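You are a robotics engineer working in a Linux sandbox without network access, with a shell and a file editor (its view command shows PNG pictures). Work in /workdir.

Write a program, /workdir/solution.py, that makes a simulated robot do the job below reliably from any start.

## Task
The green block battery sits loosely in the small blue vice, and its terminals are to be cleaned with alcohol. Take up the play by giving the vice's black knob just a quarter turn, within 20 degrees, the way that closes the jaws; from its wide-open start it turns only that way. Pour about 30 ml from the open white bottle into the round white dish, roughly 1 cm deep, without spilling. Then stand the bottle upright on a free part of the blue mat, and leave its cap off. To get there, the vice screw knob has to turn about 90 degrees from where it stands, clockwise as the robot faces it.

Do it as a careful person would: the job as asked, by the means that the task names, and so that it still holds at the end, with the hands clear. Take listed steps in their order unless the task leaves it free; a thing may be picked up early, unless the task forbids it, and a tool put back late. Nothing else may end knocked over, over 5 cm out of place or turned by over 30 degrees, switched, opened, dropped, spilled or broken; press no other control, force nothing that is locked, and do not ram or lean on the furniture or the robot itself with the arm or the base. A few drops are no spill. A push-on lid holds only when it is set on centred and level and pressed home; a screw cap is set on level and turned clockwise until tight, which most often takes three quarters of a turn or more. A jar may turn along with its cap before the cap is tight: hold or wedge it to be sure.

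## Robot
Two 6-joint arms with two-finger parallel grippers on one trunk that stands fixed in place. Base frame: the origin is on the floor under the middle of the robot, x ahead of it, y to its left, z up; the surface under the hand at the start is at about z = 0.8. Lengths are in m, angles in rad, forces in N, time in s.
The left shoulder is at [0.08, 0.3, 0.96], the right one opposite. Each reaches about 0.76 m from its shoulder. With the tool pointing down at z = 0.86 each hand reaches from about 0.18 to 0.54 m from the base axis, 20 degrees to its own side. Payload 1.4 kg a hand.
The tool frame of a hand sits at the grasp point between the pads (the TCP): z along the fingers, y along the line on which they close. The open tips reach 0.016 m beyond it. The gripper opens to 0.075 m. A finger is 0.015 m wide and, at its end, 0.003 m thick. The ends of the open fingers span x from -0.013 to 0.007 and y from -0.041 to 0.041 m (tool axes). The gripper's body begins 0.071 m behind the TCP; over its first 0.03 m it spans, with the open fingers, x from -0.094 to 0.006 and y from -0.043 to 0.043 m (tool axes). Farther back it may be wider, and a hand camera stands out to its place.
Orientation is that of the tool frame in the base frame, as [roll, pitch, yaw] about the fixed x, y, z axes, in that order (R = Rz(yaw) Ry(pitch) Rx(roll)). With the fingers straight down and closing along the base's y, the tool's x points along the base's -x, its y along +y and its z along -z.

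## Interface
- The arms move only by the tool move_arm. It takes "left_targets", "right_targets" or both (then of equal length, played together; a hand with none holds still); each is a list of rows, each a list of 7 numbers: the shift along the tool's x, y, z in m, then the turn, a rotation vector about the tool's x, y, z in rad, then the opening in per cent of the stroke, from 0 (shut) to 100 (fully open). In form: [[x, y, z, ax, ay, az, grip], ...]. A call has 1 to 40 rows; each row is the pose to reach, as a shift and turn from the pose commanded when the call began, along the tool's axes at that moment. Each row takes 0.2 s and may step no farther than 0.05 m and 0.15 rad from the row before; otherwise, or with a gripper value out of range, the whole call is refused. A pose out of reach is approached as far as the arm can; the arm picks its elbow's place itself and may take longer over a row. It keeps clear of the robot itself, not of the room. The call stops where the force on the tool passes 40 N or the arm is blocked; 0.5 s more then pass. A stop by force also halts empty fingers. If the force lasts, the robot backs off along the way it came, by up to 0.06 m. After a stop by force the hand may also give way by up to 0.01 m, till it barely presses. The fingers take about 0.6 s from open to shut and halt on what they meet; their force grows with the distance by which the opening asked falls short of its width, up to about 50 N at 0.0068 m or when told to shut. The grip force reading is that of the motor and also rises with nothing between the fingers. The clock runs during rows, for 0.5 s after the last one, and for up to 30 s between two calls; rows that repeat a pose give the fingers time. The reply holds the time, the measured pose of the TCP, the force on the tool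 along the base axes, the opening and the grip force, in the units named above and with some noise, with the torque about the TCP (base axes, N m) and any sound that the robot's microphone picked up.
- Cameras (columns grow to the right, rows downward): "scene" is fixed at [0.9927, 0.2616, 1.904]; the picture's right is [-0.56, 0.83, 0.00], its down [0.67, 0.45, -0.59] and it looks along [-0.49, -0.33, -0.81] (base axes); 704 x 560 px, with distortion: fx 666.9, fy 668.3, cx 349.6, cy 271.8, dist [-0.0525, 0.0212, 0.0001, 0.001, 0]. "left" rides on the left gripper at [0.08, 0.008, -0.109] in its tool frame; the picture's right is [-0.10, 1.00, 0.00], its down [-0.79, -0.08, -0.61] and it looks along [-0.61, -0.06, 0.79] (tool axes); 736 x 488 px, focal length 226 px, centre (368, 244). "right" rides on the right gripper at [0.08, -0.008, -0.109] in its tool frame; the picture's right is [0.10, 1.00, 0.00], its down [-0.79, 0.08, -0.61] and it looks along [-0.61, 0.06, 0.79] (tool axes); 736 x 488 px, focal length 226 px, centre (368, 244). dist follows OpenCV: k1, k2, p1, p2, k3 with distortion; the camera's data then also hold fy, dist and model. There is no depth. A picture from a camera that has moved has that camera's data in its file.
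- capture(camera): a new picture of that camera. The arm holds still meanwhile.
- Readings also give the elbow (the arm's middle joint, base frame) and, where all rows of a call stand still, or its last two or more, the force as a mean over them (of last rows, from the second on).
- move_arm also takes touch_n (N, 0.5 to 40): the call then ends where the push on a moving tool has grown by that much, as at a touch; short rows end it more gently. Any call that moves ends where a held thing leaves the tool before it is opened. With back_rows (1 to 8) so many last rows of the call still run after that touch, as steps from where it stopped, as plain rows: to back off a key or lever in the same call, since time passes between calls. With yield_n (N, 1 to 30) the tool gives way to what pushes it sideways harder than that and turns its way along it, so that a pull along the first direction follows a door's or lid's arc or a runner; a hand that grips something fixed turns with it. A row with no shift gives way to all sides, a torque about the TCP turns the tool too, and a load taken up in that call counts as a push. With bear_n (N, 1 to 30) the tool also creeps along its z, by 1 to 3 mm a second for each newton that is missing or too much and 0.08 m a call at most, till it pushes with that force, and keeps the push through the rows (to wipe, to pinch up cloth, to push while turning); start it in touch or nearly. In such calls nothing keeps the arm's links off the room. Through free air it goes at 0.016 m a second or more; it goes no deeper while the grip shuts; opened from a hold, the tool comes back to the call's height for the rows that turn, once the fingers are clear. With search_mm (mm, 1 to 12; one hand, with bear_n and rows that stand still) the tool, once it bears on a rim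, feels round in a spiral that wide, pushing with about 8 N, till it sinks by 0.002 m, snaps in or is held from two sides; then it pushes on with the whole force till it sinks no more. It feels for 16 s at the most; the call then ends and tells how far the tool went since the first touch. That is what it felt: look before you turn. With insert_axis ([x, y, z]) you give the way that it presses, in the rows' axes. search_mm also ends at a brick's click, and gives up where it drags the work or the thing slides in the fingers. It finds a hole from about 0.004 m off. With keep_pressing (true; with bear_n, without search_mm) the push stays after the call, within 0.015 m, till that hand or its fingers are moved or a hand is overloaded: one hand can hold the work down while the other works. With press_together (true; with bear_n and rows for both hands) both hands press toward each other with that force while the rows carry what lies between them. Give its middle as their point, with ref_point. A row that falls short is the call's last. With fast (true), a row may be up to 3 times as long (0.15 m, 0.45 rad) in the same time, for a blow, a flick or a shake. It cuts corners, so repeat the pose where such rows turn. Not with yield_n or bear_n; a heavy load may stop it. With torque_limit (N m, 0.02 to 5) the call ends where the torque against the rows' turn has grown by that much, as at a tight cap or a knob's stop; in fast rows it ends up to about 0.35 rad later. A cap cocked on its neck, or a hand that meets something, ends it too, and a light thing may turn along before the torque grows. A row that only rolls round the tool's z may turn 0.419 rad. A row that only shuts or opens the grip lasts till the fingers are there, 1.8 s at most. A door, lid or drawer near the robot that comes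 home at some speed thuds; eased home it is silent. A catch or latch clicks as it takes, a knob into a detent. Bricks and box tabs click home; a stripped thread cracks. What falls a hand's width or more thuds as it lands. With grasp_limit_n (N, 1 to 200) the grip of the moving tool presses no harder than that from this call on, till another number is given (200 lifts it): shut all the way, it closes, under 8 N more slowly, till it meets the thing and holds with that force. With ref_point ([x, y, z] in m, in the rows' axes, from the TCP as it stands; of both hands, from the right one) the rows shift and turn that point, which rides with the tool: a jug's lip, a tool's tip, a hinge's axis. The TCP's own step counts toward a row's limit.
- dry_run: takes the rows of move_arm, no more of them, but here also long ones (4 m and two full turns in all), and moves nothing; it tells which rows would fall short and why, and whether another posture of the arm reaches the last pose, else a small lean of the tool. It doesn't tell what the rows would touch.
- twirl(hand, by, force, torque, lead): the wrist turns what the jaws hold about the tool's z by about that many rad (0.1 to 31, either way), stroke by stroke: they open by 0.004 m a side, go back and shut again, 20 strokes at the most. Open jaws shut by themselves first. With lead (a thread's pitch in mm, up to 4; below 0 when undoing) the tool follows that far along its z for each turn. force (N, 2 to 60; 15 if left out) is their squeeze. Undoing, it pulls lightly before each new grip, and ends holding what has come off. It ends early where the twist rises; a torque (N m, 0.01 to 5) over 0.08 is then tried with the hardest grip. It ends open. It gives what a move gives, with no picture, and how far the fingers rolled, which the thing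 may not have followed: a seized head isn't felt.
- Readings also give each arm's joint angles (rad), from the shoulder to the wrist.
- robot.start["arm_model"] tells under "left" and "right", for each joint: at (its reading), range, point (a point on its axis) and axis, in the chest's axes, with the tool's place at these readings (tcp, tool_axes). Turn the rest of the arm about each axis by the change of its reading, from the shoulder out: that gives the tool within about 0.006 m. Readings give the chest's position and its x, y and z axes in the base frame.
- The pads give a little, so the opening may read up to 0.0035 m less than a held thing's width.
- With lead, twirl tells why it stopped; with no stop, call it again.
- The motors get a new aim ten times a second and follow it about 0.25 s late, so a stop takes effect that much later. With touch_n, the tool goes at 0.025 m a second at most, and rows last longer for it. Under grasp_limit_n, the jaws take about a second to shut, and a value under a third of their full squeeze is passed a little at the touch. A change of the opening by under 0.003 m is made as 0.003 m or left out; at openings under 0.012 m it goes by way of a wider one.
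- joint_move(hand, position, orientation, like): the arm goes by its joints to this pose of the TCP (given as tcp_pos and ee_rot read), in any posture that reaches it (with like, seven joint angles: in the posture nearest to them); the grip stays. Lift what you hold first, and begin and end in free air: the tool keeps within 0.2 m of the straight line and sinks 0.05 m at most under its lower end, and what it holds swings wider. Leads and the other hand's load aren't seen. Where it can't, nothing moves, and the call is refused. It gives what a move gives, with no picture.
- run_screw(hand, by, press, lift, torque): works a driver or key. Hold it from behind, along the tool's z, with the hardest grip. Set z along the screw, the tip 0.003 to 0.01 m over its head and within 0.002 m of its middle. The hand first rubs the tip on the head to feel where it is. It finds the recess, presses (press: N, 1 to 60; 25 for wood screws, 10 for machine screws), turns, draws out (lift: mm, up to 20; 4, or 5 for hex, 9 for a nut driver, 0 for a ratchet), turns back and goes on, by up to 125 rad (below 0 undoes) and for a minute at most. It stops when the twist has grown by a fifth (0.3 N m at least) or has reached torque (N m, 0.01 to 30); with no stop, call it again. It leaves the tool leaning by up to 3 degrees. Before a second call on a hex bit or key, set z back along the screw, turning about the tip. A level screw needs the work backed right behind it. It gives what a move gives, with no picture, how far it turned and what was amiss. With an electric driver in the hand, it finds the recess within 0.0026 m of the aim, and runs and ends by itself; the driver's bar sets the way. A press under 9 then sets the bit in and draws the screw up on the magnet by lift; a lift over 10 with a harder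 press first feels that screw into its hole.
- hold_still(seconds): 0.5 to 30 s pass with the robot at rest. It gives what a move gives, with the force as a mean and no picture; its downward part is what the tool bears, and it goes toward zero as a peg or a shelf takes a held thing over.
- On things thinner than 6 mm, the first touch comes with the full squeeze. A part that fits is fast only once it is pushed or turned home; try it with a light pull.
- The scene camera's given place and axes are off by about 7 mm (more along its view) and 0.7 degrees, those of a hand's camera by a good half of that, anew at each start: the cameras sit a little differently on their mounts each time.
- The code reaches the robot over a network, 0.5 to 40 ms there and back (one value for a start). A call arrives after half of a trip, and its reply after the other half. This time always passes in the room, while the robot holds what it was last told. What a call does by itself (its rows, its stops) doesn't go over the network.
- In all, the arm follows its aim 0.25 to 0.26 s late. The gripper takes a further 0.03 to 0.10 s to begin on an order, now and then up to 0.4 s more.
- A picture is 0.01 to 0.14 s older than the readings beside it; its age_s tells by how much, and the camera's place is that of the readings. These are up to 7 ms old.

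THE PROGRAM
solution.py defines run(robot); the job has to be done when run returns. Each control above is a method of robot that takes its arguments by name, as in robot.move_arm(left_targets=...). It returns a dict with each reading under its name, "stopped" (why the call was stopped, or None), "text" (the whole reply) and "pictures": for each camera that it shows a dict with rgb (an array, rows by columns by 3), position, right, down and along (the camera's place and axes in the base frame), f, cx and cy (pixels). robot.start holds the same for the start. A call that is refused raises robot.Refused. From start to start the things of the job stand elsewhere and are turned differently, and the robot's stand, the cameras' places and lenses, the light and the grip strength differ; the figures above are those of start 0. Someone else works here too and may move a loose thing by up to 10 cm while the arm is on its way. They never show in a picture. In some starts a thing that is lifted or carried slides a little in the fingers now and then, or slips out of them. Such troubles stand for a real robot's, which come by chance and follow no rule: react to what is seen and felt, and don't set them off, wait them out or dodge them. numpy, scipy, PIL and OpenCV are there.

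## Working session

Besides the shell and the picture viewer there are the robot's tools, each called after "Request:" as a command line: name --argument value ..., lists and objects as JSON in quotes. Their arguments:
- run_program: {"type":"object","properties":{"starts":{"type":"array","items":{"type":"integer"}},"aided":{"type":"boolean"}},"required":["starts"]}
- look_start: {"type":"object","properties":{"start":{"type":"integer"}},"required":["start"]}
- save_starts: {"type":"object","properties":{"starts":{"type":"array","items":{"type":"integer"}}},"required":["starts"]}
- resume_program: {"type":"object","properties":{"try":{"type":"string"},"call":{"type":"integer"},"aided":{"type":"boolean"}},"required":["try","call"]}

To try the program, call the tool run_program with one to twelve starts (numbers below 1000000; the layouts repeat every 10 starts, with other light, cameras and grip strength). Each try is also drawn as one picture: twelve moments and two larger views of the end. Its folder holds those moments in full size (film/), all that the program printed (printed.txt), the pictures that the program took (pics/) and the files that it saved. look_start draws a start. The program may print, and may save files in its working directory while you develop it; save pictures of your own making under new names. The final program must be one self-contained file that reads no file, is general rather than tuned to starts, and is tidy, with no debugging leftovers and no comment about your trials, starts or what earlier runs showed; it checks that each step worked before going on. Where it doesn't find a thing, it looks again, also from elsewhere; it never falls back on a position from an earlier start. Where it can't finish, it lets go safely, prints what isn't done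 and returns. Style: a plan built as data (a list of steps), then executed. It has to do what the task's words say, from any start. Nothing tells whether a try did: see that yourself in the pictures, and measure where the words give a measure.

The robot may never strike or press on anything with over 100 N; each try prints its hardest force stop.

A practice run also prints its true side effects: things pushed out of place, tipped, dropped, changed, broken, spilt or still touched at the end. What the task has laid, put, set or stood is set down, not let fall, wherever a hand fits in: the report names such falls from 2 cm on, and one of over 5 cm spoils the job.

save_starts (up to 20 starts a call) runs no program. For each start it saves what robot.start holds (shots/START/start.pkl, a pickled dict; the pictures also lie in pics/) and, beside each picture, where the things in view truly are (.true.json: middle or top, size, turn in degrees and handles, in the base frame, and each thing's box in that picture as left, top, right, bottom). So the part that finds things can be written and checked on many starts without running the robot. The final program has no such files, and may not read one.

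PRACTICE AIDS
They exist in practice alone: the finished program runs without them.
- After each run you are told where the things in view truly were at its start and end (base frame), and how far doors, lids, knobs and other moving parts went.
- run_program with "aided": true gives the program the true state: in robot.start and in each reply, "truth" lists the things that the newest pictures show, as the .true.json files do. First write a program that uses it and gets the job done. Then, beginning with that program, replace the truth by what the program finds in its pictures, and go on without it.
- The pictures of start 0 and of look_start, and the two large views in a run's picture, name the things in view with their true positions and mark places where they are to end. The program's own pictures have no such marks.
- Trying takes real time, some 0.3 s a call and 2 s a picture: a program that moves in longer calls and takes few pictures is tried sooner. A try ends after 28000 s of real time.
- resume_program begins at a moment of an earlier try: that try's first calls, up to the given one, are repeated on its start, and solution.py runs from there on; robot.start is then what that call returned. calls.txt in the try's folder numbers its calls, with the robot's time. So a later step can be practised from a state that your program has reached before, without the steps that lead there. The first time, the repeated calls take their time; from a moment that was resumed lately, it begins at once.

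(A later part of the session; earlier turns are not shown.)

View /tmp/v.png

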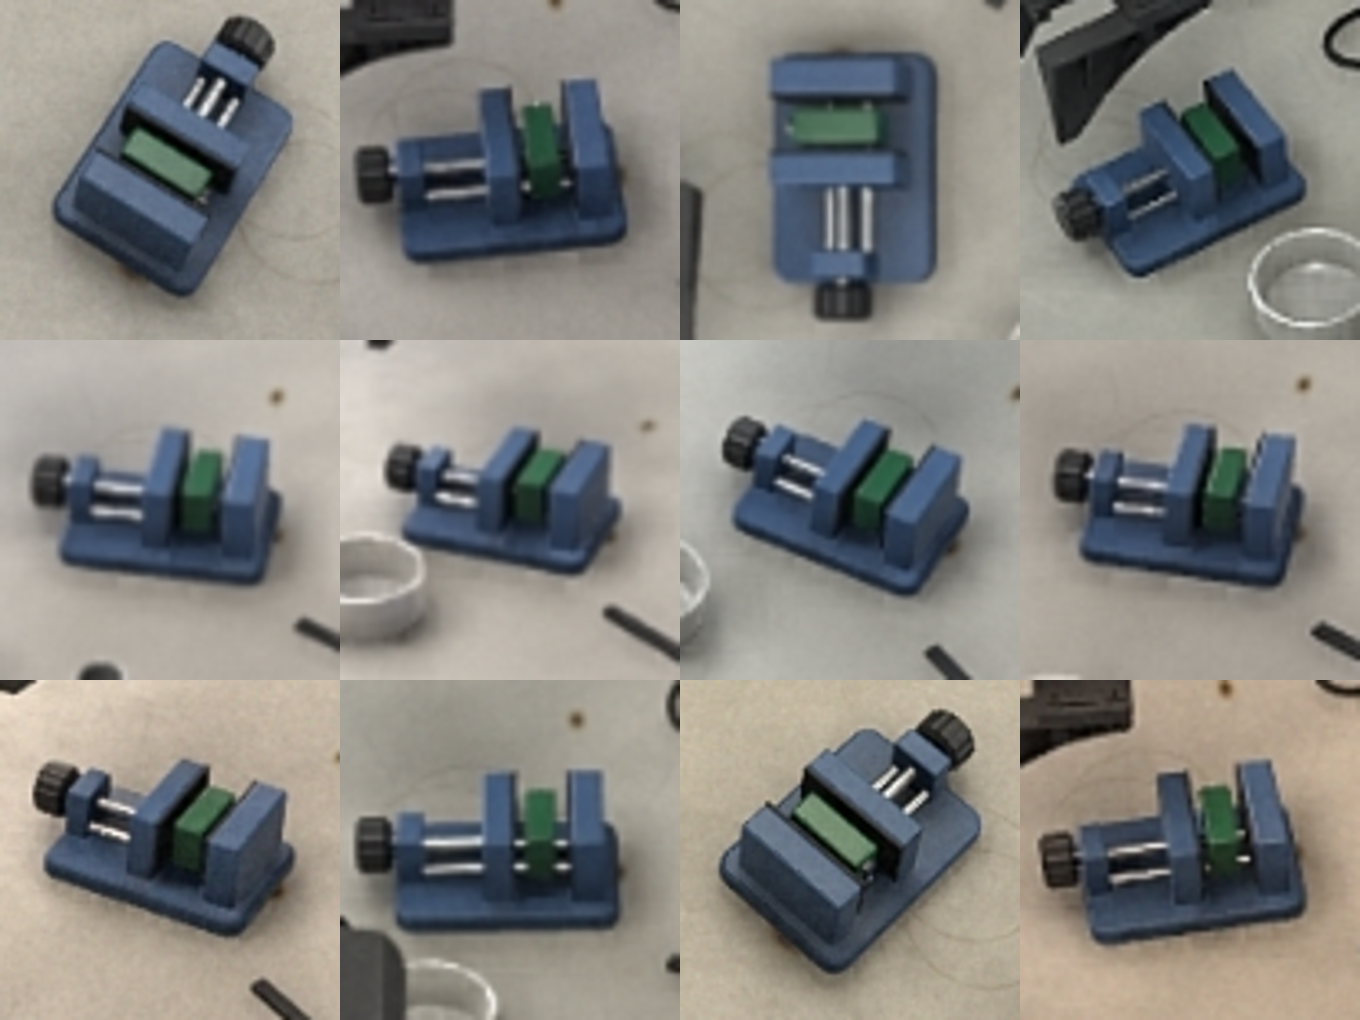

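View /tmp/b.png

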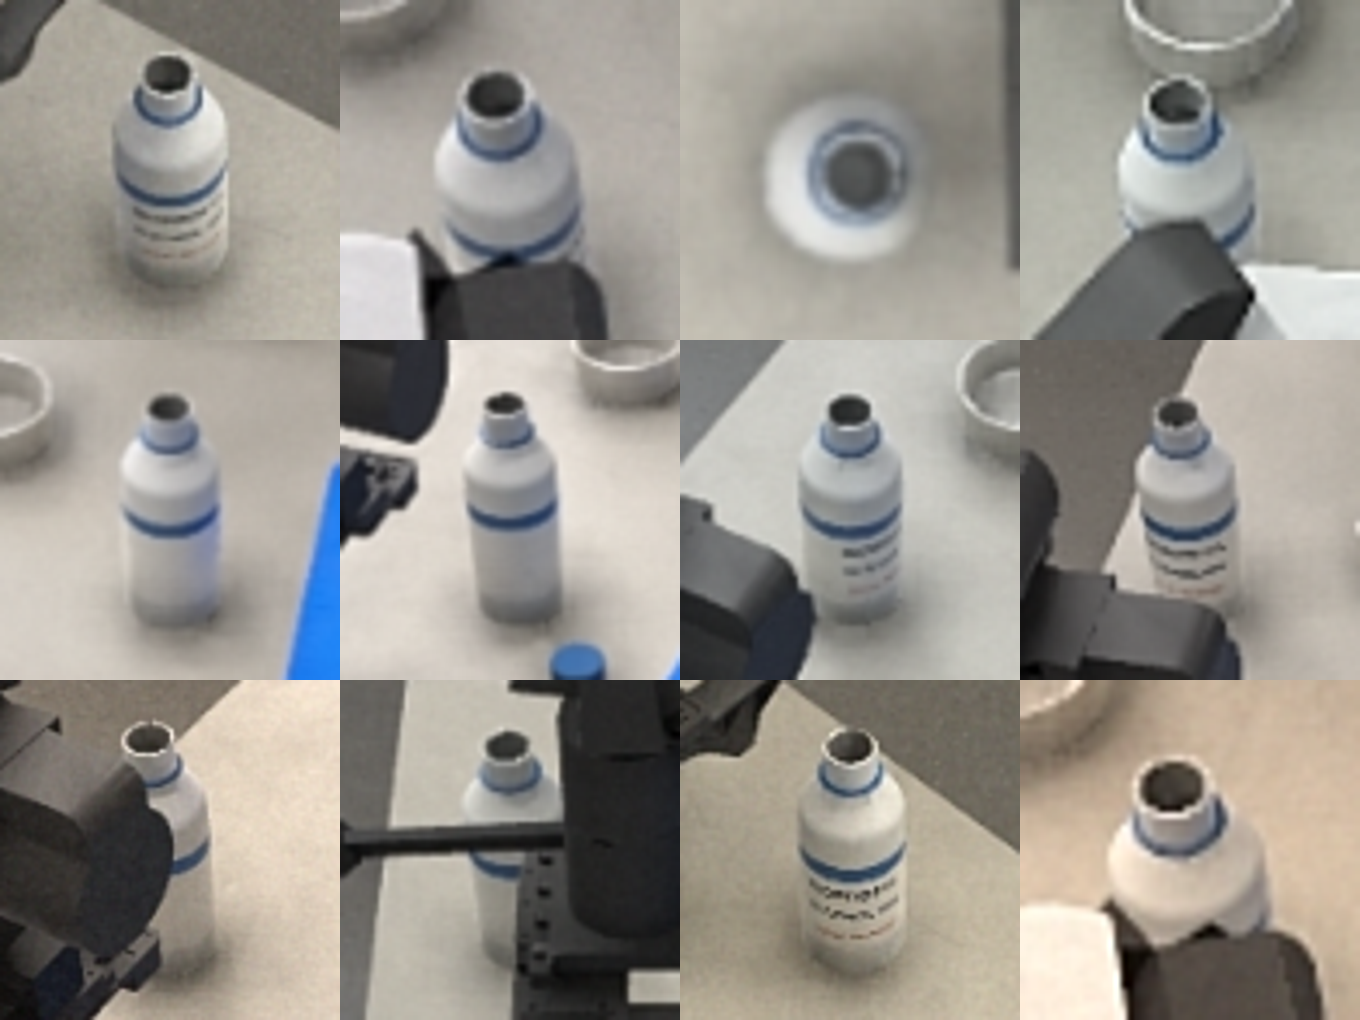

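```bash
cd /workdir; cat > dev/kin.py <<'E'
import numpy as np
from scipy.spatial.transform import Rotation as Rot
def rotv(v): return Rot.from_rotvec(np.asarray(v,float)).as_matrix()
def logv(R): return Rot.from_matrix(R).as_rotvec()
def unit(v): v=np.asarray(v,float); return v/np.linalg.norm(v)
def pose(R,p):
    T=np.eye(4); T[:3,:3]=R; T[:3,3]=p; return T
def rodr(a,t):
    K=np.array([[0,-a[2],a[1]],[a[2],0,-a[0]],[-a[1],a[0],0]])
    return np.eye(3)+np.sin(t)*K+(1-np.cos(t))*K@K
class Kin:
    def __init__(s,start,side):
        m=start['arm_model'][side]; s.idx=[i for i,a in enumerate(m['axis']) if np.linalg.norm(a)>.5]
        c=np.array(start['chest position']); A=np.array(start['chest axes']).T
        s.axis=[unit(A@m['axis'][i]) for i in s.idx]; s.point=[A@m['point'][i]+c for i in s.idx]
        s.at=np.array(m['at'])[s.idx]; s.lo,s.hi=np.array(m['range'])[s.idx].T
        s.R0=Rot.from_matrix(A@np.array(m['tool_axes']).T).as_matrix(); s.p0=A@m['tcp']+c
    def fk(s,q,full=False):
        R=np.eye(3); p=np.zeros(3); ax=[]; pt=[]
        for a,o,d in zip(s.axis,s.point,q-s.at):
            ax.append(R@a); pt.append(R@o+p)
            Q=rodr(a,d); p=p+R@(o-Q@o); R=R@Q
        T=pose(R@s.R0,R@s.p0+p)
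        return (T,np.array(ax),np.array(pt)) if full else T
    def ik(s,T,q=None):
        q=(s.at if q is None else q).copy()
        for _ in range(60):
            F,ax,pt=s.fk(q,True)
            e=np.r_[T[:3,3]-F[:3,3],.2*logv(T[:3,:3]@F[:3,:3].T)]
            if np.linalg.norm(e)<2e-4: return q
            J=np.vstack([np.cross(ax,F[:3,3]-pt).T,.2*ax.T])
            d=J.T@np.linalg.solve(J@J.T+1e-4*np.eye(6),e)
            q=np.clip(q+d*min(1,.4/np.abs(d).max()),s.lo,s.hi)
        return None
    def margin(s,q): return np.minimum(q-s.lo,s.hi-q).min()
def aim(heading,pitch):
    """tool pointing along heading, pitched down by pitch, fingers closing level"""
    h=np.array([np.cos(heading),np.sin(heading),0]); Z=np.array([0,0,1.])
    z=np.cos(pitch)*h-np.sin(pitch)*Z; y=np.cross(Z,h); return np.column_stack([np.cross(y,z),y,z])
E
cat > /tmp/t.py <<'E'
import sys; sys.path.insert(0,'/workdir/dev')
from kin import *; import pickle
st=pickle.load(open('/workdir/shots/0/start.pkl','rb'))
K=Kin(st,'right'); L=Kin(st,'left'); d=np.radians
np.set_printoptions(precision=2,suppress=True,linewidth=200)
print('grasp')
for b in [(0.36,-0.2),(0.38,-0.16),(0.4,0.0),(0.45,-0.25),(0.58,-0.04),(0.69,0.03),(0.72,0.05)]:
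    for p in (20,30,40):
        az=np.arctan2(b[1]+.3,b[0]-.06)
        for dh in (0,30):
            q=K.ik(pose(aim(az+d(dh),d(p)),[*b,0.865]))
            q2=K.ik(pose(aim(az+d(dh),d(p)),np.r_[b,0.865]-0.07*np.array([np.cos(az+d(dh)),np.sin(az+d(dh)),0])))
            print(b,p,dh,None if q is None else (q,round(K.margin(q),2)),None if q2 is None else round(K.margin(q2),2))
print('knob')
for k in [(0.389,0.25),(0.439,0.15),(0.489,0.25),(0.489,0.15)]:
    for p in (90,75,60,45):
        print(k,p,[ (lambda q:None if q is None else float(round(L.margin(q),2)))(L.ik(pose(rotv([d(r),0,0])@aim(0,d(p)),[*k,0.828]))) for r in (-45,-22,0,22,45)])
E
python3 /tmp/t.py
```

```text
grasp
(0.36, -0.2) 20 0 (array([ 0.32, -0.02,  3.03, -1.09,  1.57,  0.  ]), np.float64(0.02)) None
(0.36, -0.2) 20 30 (array([-0.03,  0.02,  2.88, -0.82,  0.77, -0.39]), np.float64(0.17)) 0.11
(0.36, -0.2) 30 0 (array([ 0.32, -0.18,  2.89, -0.61,  1.57,  0.  ]), np.float64(0.17)) None
(0.36, -0.2) 30 30 (array([ 0.04, -0.09,  2.75, -0.39,  0.9 , -0.48]), np.float64(0.3)) 0.22
(0.36, -0.2) 40 0 (array([ 0.32, -0.19,  2.72, -0.26,  1.57,  0.  ]), np.float64(0.34)) 0.13
(0.36, -0.2) 40 30 (array([ 0.11, -0.1 ,  2.61, -0.09,  1.03, -0.53]), np.float64(0.45)) 0.33
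(0.38, -0.16) 20 0 (array([ 0.41,  0.09,  2.91, -1.08,  1.57,  0.  ]), np.float64(0.15)) None
(0.38, -0.16) 20 30 (array([ 0.11,  0.13,  2.76, -0.84,  0.81, -0.35]), np.float64(0.29)) 0.17
(0.38, -0.16) 30 0 (array([ 0.41, -0.04,  2.77, -0.64,  1.57,  0.  ]), np.float64(0.29)) 0.05
(0.38, -0.16) 30 30 (array([ 0.17,  0.03,  2.64, -0.42,  0.92, -0.45]), np.float64(0.42)) 0.29
(0.38, -0.16) 40 0 (array([ 0.41, -0.05,  2.6 , -0.28,  1.57,  0.  ]), np.float64(0.45)) 0.22
(0.38, -0.16) 40 30 (array([ 0.23,  0.02,  2.49, -0.11,  1.05, -0.5 ]), np.float64(0.56)) 0.42
(0.4, 0.0) 20 0 (array([ 0.72,  0.37,  2.48, -0.93,  1.57, -0.  ]), np.float64(0.57)) 0.28
(0.4, 0.0) 20 30 (array([ 0.51,  0.41,  2.35, -0.74,  0.89, -0.3 ]), np.float64(0.7)) 0.51
(0.4, 0.0) 30 0 (array([ 0.72,  0.31,  2.35, -0.56,  1.57,  0.  ]), np.float64(0.71)) 0.42
(0.4, 0.0) 30 30 (array([ 0.55,  0.36,  2.22, -0.37,  0.98, -0.4 ]), np.float64(0.83)) 0.63
(0.4, 0.0) 40 0 (array([ 0.72,  0.31,  2.18, -0.22,  1.57,  0.  ]), np.float64(0.88)) 0.58
(0.4, 0.0) 40 30 (array([ 0.59,  0.37,  2.07, -0.05,  1.08, -0.46]), np.float64(0.99)) 0.78
(0.45, -0.25) 20 0 (array([ 0.13,  0.22,  2.73, -1.03,  1.57,  0.  ]), np.float64(0.32)) 0.05
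(0.45, -0.25) 20 30 (array([-0.13,  0.26,  2.6 , -0.81,  0.85, -0.33]), np.float64(0.46)) 0.3
(0.45, -0.25) 30 0 (array([ 0.13,  0.12,  2.6 , -0.62,  1.57,  0.  ]), np.float64(0.46)) 0.19
(0.45, -0.25) 30 30 (array([-0.08,  0.18,  2.47, -0.42,  0.95, -0.42]), np.float64(0.58)) 0.42
(0.45, -0.25) 40 0 (array([ 0.13,  0.11,  2.43, -0.28,  1.57,  0.  ]), np.float64(0.62)) 0.36
(0.45, -0.25) 40 30 (array([-0.03,  0.18,  2.32, -0.1 ,  1.07, -0.48]), np.float64(0.73)) 0.56
(0.58, -0.04) 20 0 (array([ 0.46,  0.69,  1.88, -0.66,  1.57,  0.  ]), np.float64(0.88)) 0.72
(0.58, -0.04) 20 30 (array([ 0.31,  0.75,  1.73, -0.48,  0.94, -0.27]), np.float64(0.91)) 0.81
(0.58, -0.04) 30 0 (array([ 0.46,  0.68,  1.72, -0.31,  1.57,  0.  ]), np.float64(1.22)) 0.97
(0.58, -0.04) 30 30 (array([ 0.34,  0.75,  1.57, -0.12,  1.02, -0.36]), np.float64(0.98)) 0.9
(0.58, -0.04) 40 0 (array([0.46, 0.73, 1.51, 0.03, 1.57, 0.  ]), np.float64(1.33)) 1.15
(0.58, -0.04) 40 30 (array([ 0.36,  0.8 ,  1.36,  0.22,  1.11, -0.43]), np.float64(1.07)) 1.01
(0.69, 0.03) 20 0 (array([ 0.48,  1.15,  0.98, -0.21,  1.57,  0.  ]), np.float64(0.91)) 1.05
(0.69, 0.03) 20 30 (array([ 0.36,  1.32,  0.62,  0.06,  0.97, -0.25]), np.float64(0.59)) 0.87
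(0.69, 0.03) 30 0 (array([0.48, 1.28, 0.58, 0.24, 1.57, 0.  ]), np.float64(0.54)) 1.17
(0.69, 0.03) 30 30 None 0.95
(0.69, 0.03) 40 0 None 1.02
(0.69, 0.03) 40 30 None 0.51
(0.72, 0.05) 20 0 None 1.06
(0.72, 0.05) 20 30 None 0.86
(0.72, 0.05) 30 0 None 1.01
(0.72, 0.05) 30 30 None 0.39
(0.72, 0.05) 40 0 None 0.52
(0.72, 0.05) 40 30 None None
knob
(0.389, 0.25) 90 [0.65, 0.73, 0.7, 0.58, 0.32]
(0.389, 0.25) 75 [0.73, 0.94, 0.98, 0.93, 0.71]
(0.389, 0.25) 60 [0.64, 0.65, 0.69, 0.78, 0.64]
(0.389, 0.25) 45 [0.36, 0.37, 0.42, 0.5, 0.6]
(0.439, 0.15) 90 [0.75, 0.7, 0.51, 0.23, None]
(0.439, 0.15) 75 [0.81, 1.12, 0.9, 0.64, 0.25]
(0.439, 0.15) 60 [0.77, 0.89, 1.04, 0.96, 0.62]
(0.439, 0.15) 45 [0.53, 0.63, 0.77, 0.86, 0.54]
(0.489, 0.25) 90 [0.37, 0.45, 0.42, 0.28, None]
(0.489, 0.25) 75 [0.74, 0.92, 0.87, 0.77, 0.58]
(0.489, 0.25) 60 [0.77, 1.09, 1.13, 1.07, 0.67]
(0.489, 0.25) 45 [0.77, 0.79, 0.83, 0.89, 0.69]
(0.489, 0.15) 90 [0.66, 0.53, 0.32, None, None]
(0.489, 0.15) 75 [0.81, 1.0, 0.79, 0.53, 0.07]
(0.489, 0.15) 60 [0.93, 1.12, 1.22, 0.98, 0.63]
(0.489, 0.15) 45 [0.74, 0.84, 0.97, 0.9, 0.57]
```

```bash
cd /workdir; cat > dev/arm.py <<'E'
class Arm:
    def __init__(s,bot,side):
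        s.bot=bot; s.side=side; s.kin=Kin(bot.last if 'arm_model' in bot.last else bot.robot.start,side) if False else None
    
E
cat > dev/base.py <<'E'
import time, pickle, cv2
d=np.radians
np.set_printoptions(precision=4,suppress=True,linewidth=200)
class Bot:
    def __init__(s,robot):
        s.r=robot; s.last=robot.start; s.n=0
        s.kin={k:Kin(robot.start,k) for k in ('left','right')} if 'arm_model' in robot.start else None
        s.cmd={k:s.meas(k) for k in ('left','right')}
        s.grip={k:s.last[k+'_grip_width']/0.075*100 for k in ('left','right')}
        s.grip={k:min(100,v) for k,v in s.grip.items()}
    def meas(s,k):
        return pose(Rot.from_euler('xyz',s.last[k+'_ee_rot']).as_matrix(),s.last[k+'_tcp_pos'])
    def q(s,k): return np.array(s.last[k+'_joint angles'])[s.kin[k].idx]
    def rows(s,k,poses,grip=None,**kw):
        if grip is not None: s.grip[k]=grip
        for i in range(0,len(poses),40):
            part=poses[i:i+40]; inv=np.linalg.inv(s.cmd[k])
            rows=[[*map(float,(inv@T)[:3,3]),*map(float,logv((inv@T)[:3,:3])),float(s.grip[k])] for T in part]
            s.last=s.r.move_arm(**{k+'_targets':rows},**kw)
            if s.last['stopped']:
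                print('STOP',s.last['stopped']); s.cmd[k]=s.meas(k); return False
            s.cmd[k]=part[-1]
        return True
    def line(s,k,T,step=0.03,turn=0.12,grip=None,**kw):
        A=s.cmd[k]; w=logv(T[:3,:3]@A[:3,:3].T); dp=T[:3,3]-A[:3,3]
        n=int(max(1,np.ceil(np.linalg.norm(dp)/step),np.ceil(np.linalg.norm(w)/turn)))
        return s.rows(k,[pose(rotv(w*i/n)@A[:3,:3],A[:3,3]+dp*i/n) for i in range(1,n+1)],grip,**kw)
    def err(s,k,T):
        M=s.meas(k); return T[:3,3]-M[:3,3], logv(T[:3,:3]@M[:3,:3].T)
    def settle(s,k,T,n=2):
        for _ in range(n):
            e,w=s.err(k,T); print('  settle',k,e*1000,np.degrees(w))
            if np.linalg.norm(e)<0.001 and np.linalg.norm(w)<0.01: return
            C=s.cmd[k]; s.line(k,pose(rotv(w)@C[:3,:3],C[:3,3]+e))
        e,w=s.err(k,T); print('  settled',k,e*1000,np.degrees(w))
    def snap(s,cam,tag):
        r=s.r.capture(camera=cam); s.last=r; p=r['pictures'][cam]
        pickle.dump({k:v for k,v in r.items() if k!='pictures'}|{'pic':p},open(f'{s.n:03d}_{tag}_{cam}.pkl','wb')); s.n+=1
        return p
def thing(r,name):
    t=r['truth']
    t=t['things'] if isinstance(t,dict) and 'things' in t else t
    for x in t:
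        if x['name']==name: return x
E
cat > dev/exp1.py <<'E'
def run(robot):
    b=Bot(robot); print(type(robot.start['truth']), str(robot.start['truth'])[:600])
    K=np.array(thing(robot.start,'vice screw knob')['centre'])
    R=aim(0,d(60))
    b.line('left',pose(b.cmd['left'][:3,:3],b.cmd['left'][:3,3]+[0,0,0.05]))
    print(b.last['text'], list(b.last['pictures'].keys()) if 'pictures' in b.last else None)
    for h in (0.10,0.05):
        T=pose(R,K+[0,0,h]); b.line('left',T); b.settle('left',T); b.snap('left','hover'); 
    b.snap('scene','hover')
    T=pose(R,K+[0,0,0.008]); b.line('left',T,step=0.01,grip=70); b.settle('left',T); b.snap('left','down'); b.snap('scene','down')
    print(b.last['text']); print(b.last['truth'])
    b.line('left',pose(R,K+[0,0,0.12]))
    B=np.array(thing(robot.start,'alcohol bottle')['centre']); az=np.arctan2(B[1]+.3,B[0]-.06)
    b.line('right',pose(b.cmd['right'][:3,:3],b.cmd['right'][:3,3]+[0,0,0.12]))
    h=np.array([np.cos(az),np.sin(az),0])
    T=pose(aim(az,d(30)),np.r_[B[:2],1.0]-0.06*h); b.line('right',T); b.settle('right',T); b.snap('right','pre'); b.snap('scene','pre')
    T=pose(aim(az,d(30)),np.r_[B[:2],0.87]-0.06*h); b.line('right',T); b.settle('right',T); b.snap('right','pre'); b.snap('scene','pre')
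    print(b.last['text'])
E
cat > dev/mk.sh <<'E'
#!/bin/bash
cd /workdir; cat dev/kin.py dev/base.py "$@" > solution.py
E
chmod +x dev/mk.sh; rm dev/arm.py; dev/mk.sh dev/exp1.py
```

```text
(no output)
```

Request:
run_program --starts '[5]' --aided true

```text
start 5: the program ran to its end; ended at 18 s after 25 calls; force stops 0; side effects: none; picture: runs/002_start5/film.png
truly, at the start (base frame, m): vice screw knob middle [0.439, 0.2, 0.828], turned to -0.0 degrees (shut 0.0, open 2340.0); alcohol bottle middle [0.491, -0.148, 0.866], turned -167.0 degrees; solvent dish middle [0.461, 0.083, 0.815], turned -29.0 degrees; blue bench mat middle [0.775, -0.28, 0.801], turned -90.0 degrees; vice jaw middle [0.505, 0.2, 0.833], slid to 0.0 (shut 0.0, open 0.026); small vice middle [0.51, 0.2, 0.826], turned -90.0 degrees; block battery middle [0.528, 0.202, 0.834], turned 107.0 degrees; lid middle [0.55, -0.2, 0.808], turned -90.0 degrees; curved tweezers middle [0.623, -0.216, 0.803], turned -90.0 degrees; tweezers leaf middle [0.623, -0.216, 0.807], turned to 5.0 degrees (shut 5.0, open 0.0); thin heat-shrink sleeve middle [0.638, -0.302, 0.803], turned -70.0 degrees; wide heat-shrink sleeve middle [0.618, -0.41, 0.805], turned -25.0 degrees; wide heat-shrink sleeve middle [0.634, -0.372, 0.805], turned -80.0 degrees; processor chip middle [0.7, -0.292, 0.811], turned -90.0 degrees; solid-core audio wire middle [0.681, -0.422, 0.803], turned -90.0 degrees; bus buffer chip middle [0.729, -0.23, 0.811], turned -90.0 degrees
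truly, at the end (base frame, m): vice screw knob middle [0.439, 0.2, 0.828], turned to -0.0 degrees (shut 0.0, open 2340.0); alcohol bottle middle [0.491, -0.148, 0.866], turned -167.0 degrees; solvent dish middle [0.461, 0.083, 0.815], turned -29.0 degrees; blue bench mat middle [0.775, -0.28, 0.801], turned -90.0 degrees; vice jaw middle [0.505, 0.2, 0.833], slid to 0.0 (shut 0.0, open 0.026); lid middle [0.55, -0.2, 0.808], turned -90.0 degrees; block battery middle [0.528, 0.202, 0.834], turned 107.0 degrees; small vice middle [0.51, 0.2, 0.826], turned -90.0 degrees; tweezers leaf middle [0.623, -0.216, 0.807], turned to 5.0 degrees (shut 5.0, open 0.0); curved tweezers middle [0.623, -0.216, 0.803], turned -90.0 degrees; fine heat-shrink sleeve middle [0.61, -0.302, 0.803], turned -15.0 degrees; thin heat-shrink sleeve middle [0.638, -0.302, 0.803], turned -70.0 degrees; thin heat-shrink sleeve middle [0.616, -0.332, 0.803], turned -125.0 degrees; video chip middle [0.709, -0.128, 0.811], turned -90.0 degrees; wide heat-shrink sleeve middle [0.634, -0.372, 0.805], turned -80.0 degrees; flux brush middle [0.659, 0.095, 0.807], turned -28.0 degrees
truly, parts that move: vice screw knob turns from 0 (shut) to 2340 (open) degrees: -0 at the start, -0 to -0 on the way, -0 at the end; vice jaw slides from 0 (shut) to 26 (open) mm: 0 at the start, 0 to 0 on the way, 0 at the end; tweezers leaf turns from 5 (shut) to 0 (open) degrees: 5 at the start, 5 to 5 on the way, 5 at the end
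8, 0.866], 'size': [0.05, 0.05, 0.133], 'yaw': -167.0, 'tilt': 0, 'foot_top_z': [0.8, 0.933]}, {'name': 'solvent dish', 'centre': [0.461, 0.083, 0.815], 'size': [0.072, 0.07, 0.03], 'yaw': -29.0, 'tilt': 0, 'foot_top_z': [0.8, 0.83]}, {'name': 'blue bench mat', 'centre': [0.775, -0.28, 0.801], 'size': [0.64, 0.36, 0.002], 'yaw': -90.0, 'tilt': 0, 'foot_top_z': [0.8, 0.802]}, {'name': 'vice jaw', 'centre': [0.505, 0.2, 0.833], 'moves': 'slides', 'axis': [1.0, 0.0, 0.0], 'now': 0.0, 'shut_open': [0.0, 0.026]}, {'name': 'small vice', 'centre': [0.51, 0.2, 0.826], 'size': [0.084, 0.12, 0.052], 'yaw': -90.0, 'tilt': 0, 'foot_top_z': [0.8, 0.852]}, {'name': 'block battery', 'centre': [0.528, 0.202, 0.834], 'size': [0.026, 0.047, 0.017], 'yaw': 107.0, 'tilt': 90, 'foot_top_z': [0.821, 0.847]}, {'name': 'lid', 'centre': [0.55, -0.2, 0.808], 'size': [0.03, 0.03, 0.016], 'yaw': -90.0, 'tilt': 0, 'foot_top_z': [0.8, 0.816]}, {'name': 'curved tweezers', 'centre': [0.623, -0.216, 0.803], 'size': [0.121, 0.01, 0.002], 'yaw': -90.0, 'tilt': 0, 'foot_top_z': [0.802, 0.804]}, {'name': 'tweezers leaf', 'centre': [0.623, -0.216, 0.807], 'moves': 'turns', 'axis': [1.0, 0.0, 0.0], 'pivot': [0.623, -0.255, 0.804], 'now': 5.0, 'shut_open': [5.0, 0.0]}, {'name': 'thin heat-shrink sleeve', 'centre': [0.638, -0.302, 0.803], 'size': [0.003, 0.003, 0.026], 'yaw': -70.0, 'tilt': 90, 'foot_top_z': [0.802, 0.805]}, {'name': 'wide heat-shrink sleeve', 'centre': [0.618, -0.41, 0.805], 'size': [0.007, 0.007, 0.032], 'yaw': -25.0, 'tilt': 90, 'foot_top_z': [0.802, 0.809]}, {'name': 'flux brush', 'centre': [0.659, 0.095, 0.807], 'size': [0.148, 0.01, 0.015], 'yaw': -28.0, 'tilt': 180, 'foot_top_z': [0.8, 0.815]}, {'name': 'wide heat-shrink sleeve', 'centre': [0.634, -0.372, 0.805], 'size': [0.007, 0.007, 0.032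], 'yaw': -80.0, 'tilt': 90, 'foot_top_z': [0.802, 0.809]}, {'name': 'processor chip', 'centre': [0.7, -0.292, 0.811], 'size': [0.052, 0.015, 0.003], 'yaw': -90.0, 'tilt': 0, 'foot_top_z': [0.81, 0.813]}, {'name': 'solid-core audio wire', 'centre': [0.681, -0.422, 0.803], 'size': [0.079, 0.02, 0.002], 'yaw': -90.0, 'tilt': 0, 'foot_top_z': [0.802, 0.803]}]
  settle right [-0.8843  0.6445  0.2   ] [-0.1539 -0.4895  0.1892]
  settle right [-0.0843 -0.5555  0.9   ] [ 0.0394 -0.4234 -0.1517]
  settled right [0.4157 0.2445 0.5   ] [-0.0567  0.211  -0.059 ]
  settle right [-0.7843 -1.3555 -2.6   ] [-0.164   0.5985 -0.0664]
  settle right [-0.1843 -0.1555 -0.2   ] [0.0086 0.1125 0.1053]
taken
```

```bash
cd /workdir/runs/002_start5; ls -R . | head -80; cut -c1-300 printed.txt | head -70; cat calls.txt | cut -c1-200 | head -30
```

```text
.:
000_hover_left.pkl
001_hover_left.pkl
002_hover_scene.pkl
003_down_left.pkl
004_down_scene.pkl
005_pre_right.pkl
006_pre_scene.pkl
007_pre_right.pkl
008_pre_scene.pkl
calls.txt
film
film.png
pics
printed.txt
solution.py

./film:
00_0s.png
01_5s.png
02_5s.png
03_6s.png
04_9s.png
05_9s.png
06_14s.png
07_14s.png
08_16s.png
09_18s.png
10_18s.png
11_18s.png

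./pics:
000_left.json
000_left.png
000_right.json
000_right.png
000_scene.json
000_scene.png
005_left.json
005_left.png
009_left.json
009_left.png
010_scene.json
010_scene.png
014_left.json
014_left.png
015_scene.json
015_scene.png
022_right.json
022_right.png
023_scene.json
023_scene.png
026_right.json
026_right.png
027_scene.json
027_scene.png
<class 'list'> [{'name': 'vice screw knob', 'centre': [0.439, 0.2, 0.828], 'handles': [[0.439, 0.2, 0.828]], 'moves': 'turns', 'axis': [1.0, 0.0, 0.0], 'pivot': [0.44, 0.2, 0.828], 'now': -0.0, 'shut_open': [0.0, 2340.0]}, {'name': 'alcohol bottle', 'centre': [0.491, -0.148, 0.866], 'size': [0.05, 0
time_s: 1.0
left_tcp_pos: [0.3959, 0.301, 0.9308]
left_ee_rot: [-3.137, -0.014, -3.14]
left_ft_force: [1.8, -0.2, -1.2]
left_ft_torque: [0.05, -0.01, -0.01]
left_grip_width: 0.075
left_gripper_force: 0.0
left_joint angles: [-0.005, 0.442, 0.0, 1.484, 1.232, 1.566, -0.003]
left_elbow: [0.1931, 0.3009, 1.1991]
right_tcp_pos: [0.397, -0.3009, 0.8845]
right_ee_rot: [3.136, 0.0, 3.14]
right_ft_force: [0.3, -1.3, 0.3]
right_ft_torque: [0.0, 0.0, 0.01]
right_grip_width: 0.075
right_gripper_force: 0.1
right_joint angles: [-0.005, 0.468, 0.0, 1.628, 1.045, 1.566, -0.003]
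right_elbow: [0.199, -0.301, 1.1959]
left joints allow a turn about the tool's z of: [2.094, -2.094]
chest position: [0.0, -0.0001, 0.9598]
chest axes: [[1.0, 0.0, 0.0], [0.0, 1.0, 0.0], [0.0, 0.0, 1.0]] []
  settle left [-0.5  0.8  1.6] [ 0.2782 -0.6073  0.1927]
  settle left [-0.4 -1.   1.5] [-0.1782 -0.0346 -0.3087]
  settled left [-0.2 -0.1  0.7] [-0.1782  0.1947 -0.1945]
  settle left [-2.8  0.7 -5.8] [ 0.0775  0.7107 -0.1597]
  settle left [0.  0.8 0.4] [-0.0293  0.0803  0.0743]
  settle left [-1.8  0.9 -5.8] [ 0.0787  0.3095 -0.0454]
  settle left [0.3 0.2 1.4] [-0.0203  0.1949 -0.103 ]
  settled left [0.3 0.1 1.4] [-0.0203  0.1949 -0.103 ]
taken
[{'name': 'vice screw knob', 'centre': [0.439, 0.2, 0.828], 'handles': [[0.439, 0.2, 0.828]], 'moves': 'turns', 'axis': [1.0, 0.0, 0.0], 'pivot': [0.44, 0.2, 0.828], 'now': -0.0, 'shut_open': [0.0, 2340.0]}, {'name': 'alcohol bottle', 'centre': [0.491, -0.148, 0.866], 'size': [0.05, 0.05, 0.133], 'y
  settle right [-0.8843  0.6445  0.2   ] [-0.1539 -0.4895  0.1892]
  settle right [-0.0843 -0.5555  0.9   ] [ 0.0394 -0.4234 -0.1517]
  settled right [0.4157 0.2445 0.5   ] [-0.0567  0.211  -0.059 ]
  settle right [-0.7843 -1.3555 -2.6   ] [-0.164   0.5985 -0.0664]
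  settle right [-0.1843 -0.1555 -0.2   ] [0.0086 0.1125 0.1053]
taken
1 1.0 s move_arm
2 2.5 s move_arm
3 3.4 s move_arm
4 4.2 s move_arm
5 4.2 s capture
6 5.1 s move_arm
7 5.9 s move_arm
8 5.9 s capture
9 5.9 s capture
10 7.3 s move_arm
11 8.0 s move_arm
12 8.7 s move_arm
13 8.8 s capture
14 8.8 s capture
15 10.1 s move_arm
16 11.5 s move_arm
17 14.0 s move_arm
18 14.7 s move_arm
19 15.4 s move_arm
20 15.5 s capture
21 15.5 s capture
22 17.1 s move_arm
23 17.8 s move_arm
24 17.8 s capture
25 17.8 s capture
```

View /workdir/runs/002_start5/film.png

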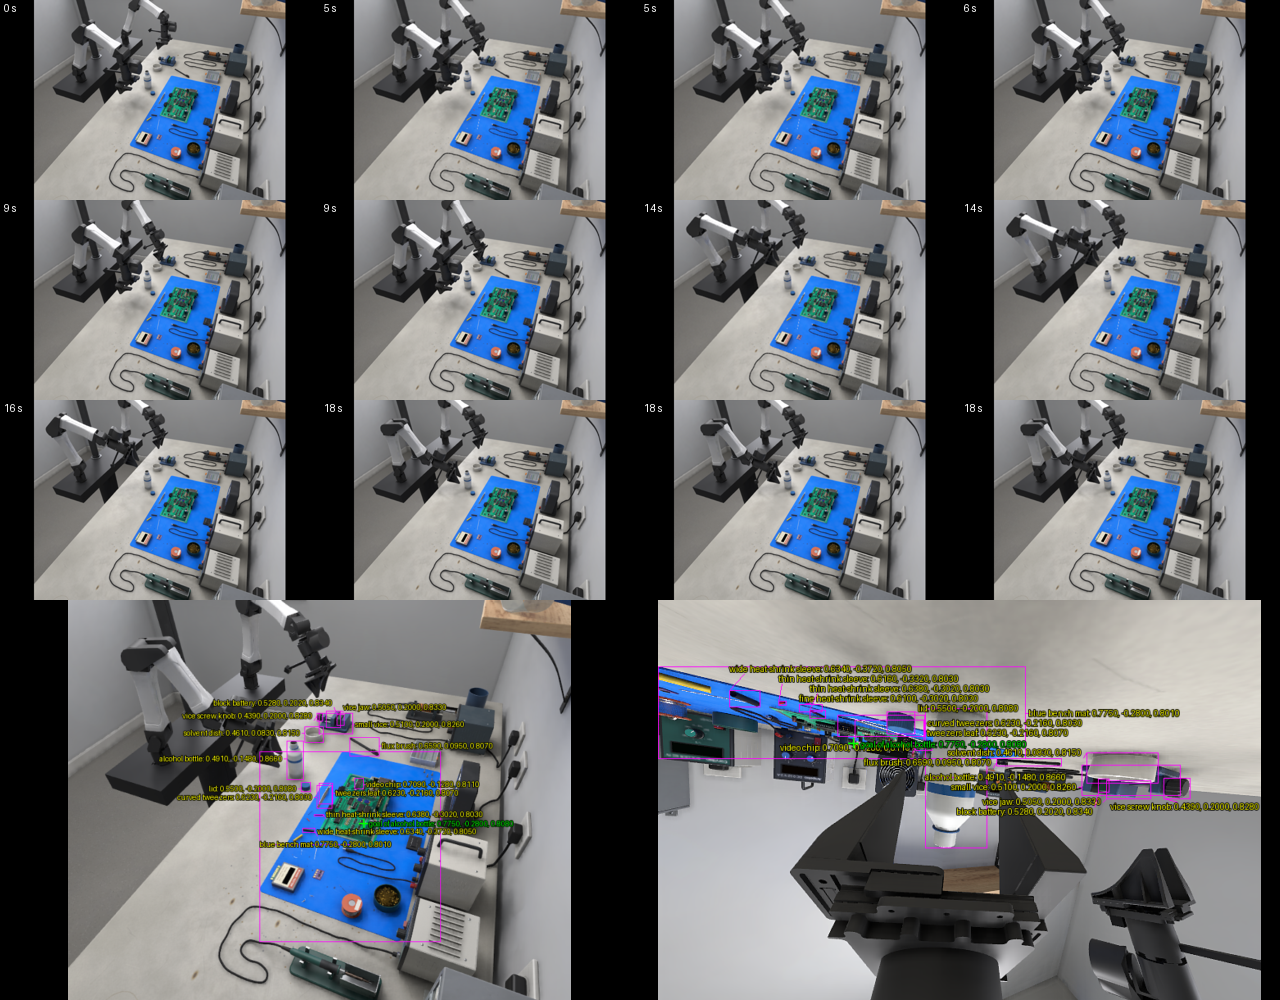

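```bash
cd /workdir; cat > dev/viz.py <<'E'
import pickle,glob,cv2,numpy as np,sys
def proj(p,X):
    X=np.atleast_2d(X)-p['position']; z=X@p['along']; x=X@p['right']/z; y=X@p['down']/z
    if 'dist' in p:
        k1,k2,p1,p2,k3=p['dist']; r=x*x+y*y; g=1+k1*r+k2*r*r+k3*r**3
        x,y=x*g+2*p1*x*y+p2*(r+2*x*x),y*g+p1*(r+2*y*y)+2*p2*x*y
    return np.c_[p['cx']+p['f']*x,p['cy']+p.get('fy',p['f'])*y],z
def draw(im,p,X,col,s=1):
    uv,z=proj(p,X)
    if (z>0.01).all(): cv2.polylines(im,[np.int32((uv*s)*8)],True,col,1,cv2.LINE_AA,3)
t=np.linspace(0,2*np.pi,40)
def ring(c,r,ax='z'):
    return np.array(c)+r*(np.c_[np.cos(t),np.sin(t),0*t] if ax=='z' else np.c_[0*t,np.cos(t),np.sin(t)])
def overlay(f,s=1):
    r=pickle.load(open(f,'rb')); p=r['pic']; im=cv2.resize(p['rgb'][:,:,::-1].copy(),None,fx=s,fy=s,interpolation=cv2.INTER_CUBIC)
    for th in r.get('truth',[]):
        c=np.array(th['centre'])
        if th['name']=='vice screw knob':
            for dx in (-.008,.008): draw(im,p,ring(c+[dx,0,0],.013,'x'),(0,0,255),s)
        if th['name']=='solvent dish': draw(im,p,ring(c+[0,0,.015],.035),(0,0,255),s)
        if th['name']=='alcohol bottle' and th['tilt']<2:
            draw(im,p,ring(c+[0,0,-.066],.025),(0,0,255),s); draw(im,p,ring(c+[0,0,.067],.012),(0,0,255),s)
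        if th['name'] in('small vice','blue bench mat'):
            w,l,h=th['size']; draw(im,p,np.array([[c[0]+a*l/2,c[1]+b*w/2,.8] for a,b in((1,1),(1,-1),(-1,-1),(-1,1))]),(0,255,255),s)
    return im
def grid(ims,cols,out):
    H=max(i.shape[0] for i in ims); W=max(i.shape[1] for i in ims); rows=-(-len(ims)//cols)
    m=np.zeros((rows*H,cols*W,3),np.uint8)
    for k,i in enumerate(ims): m[k//cols*H:k//cols*H+i.shape[0],k%cols*W:k%cols*W+i.shape[1]]=i
    cv2.imwrite(out,m)
if __name__=='__main__':
    grid([overlay(f) for f in sys.argv[1:]],2,'/tmp/o.png')
E
cd runs/002_start5; python3 ../../dev/viz.py 000*.pkl 003*.pkl 005*.pkl 007*.pkl
```

```text
(no output)
```

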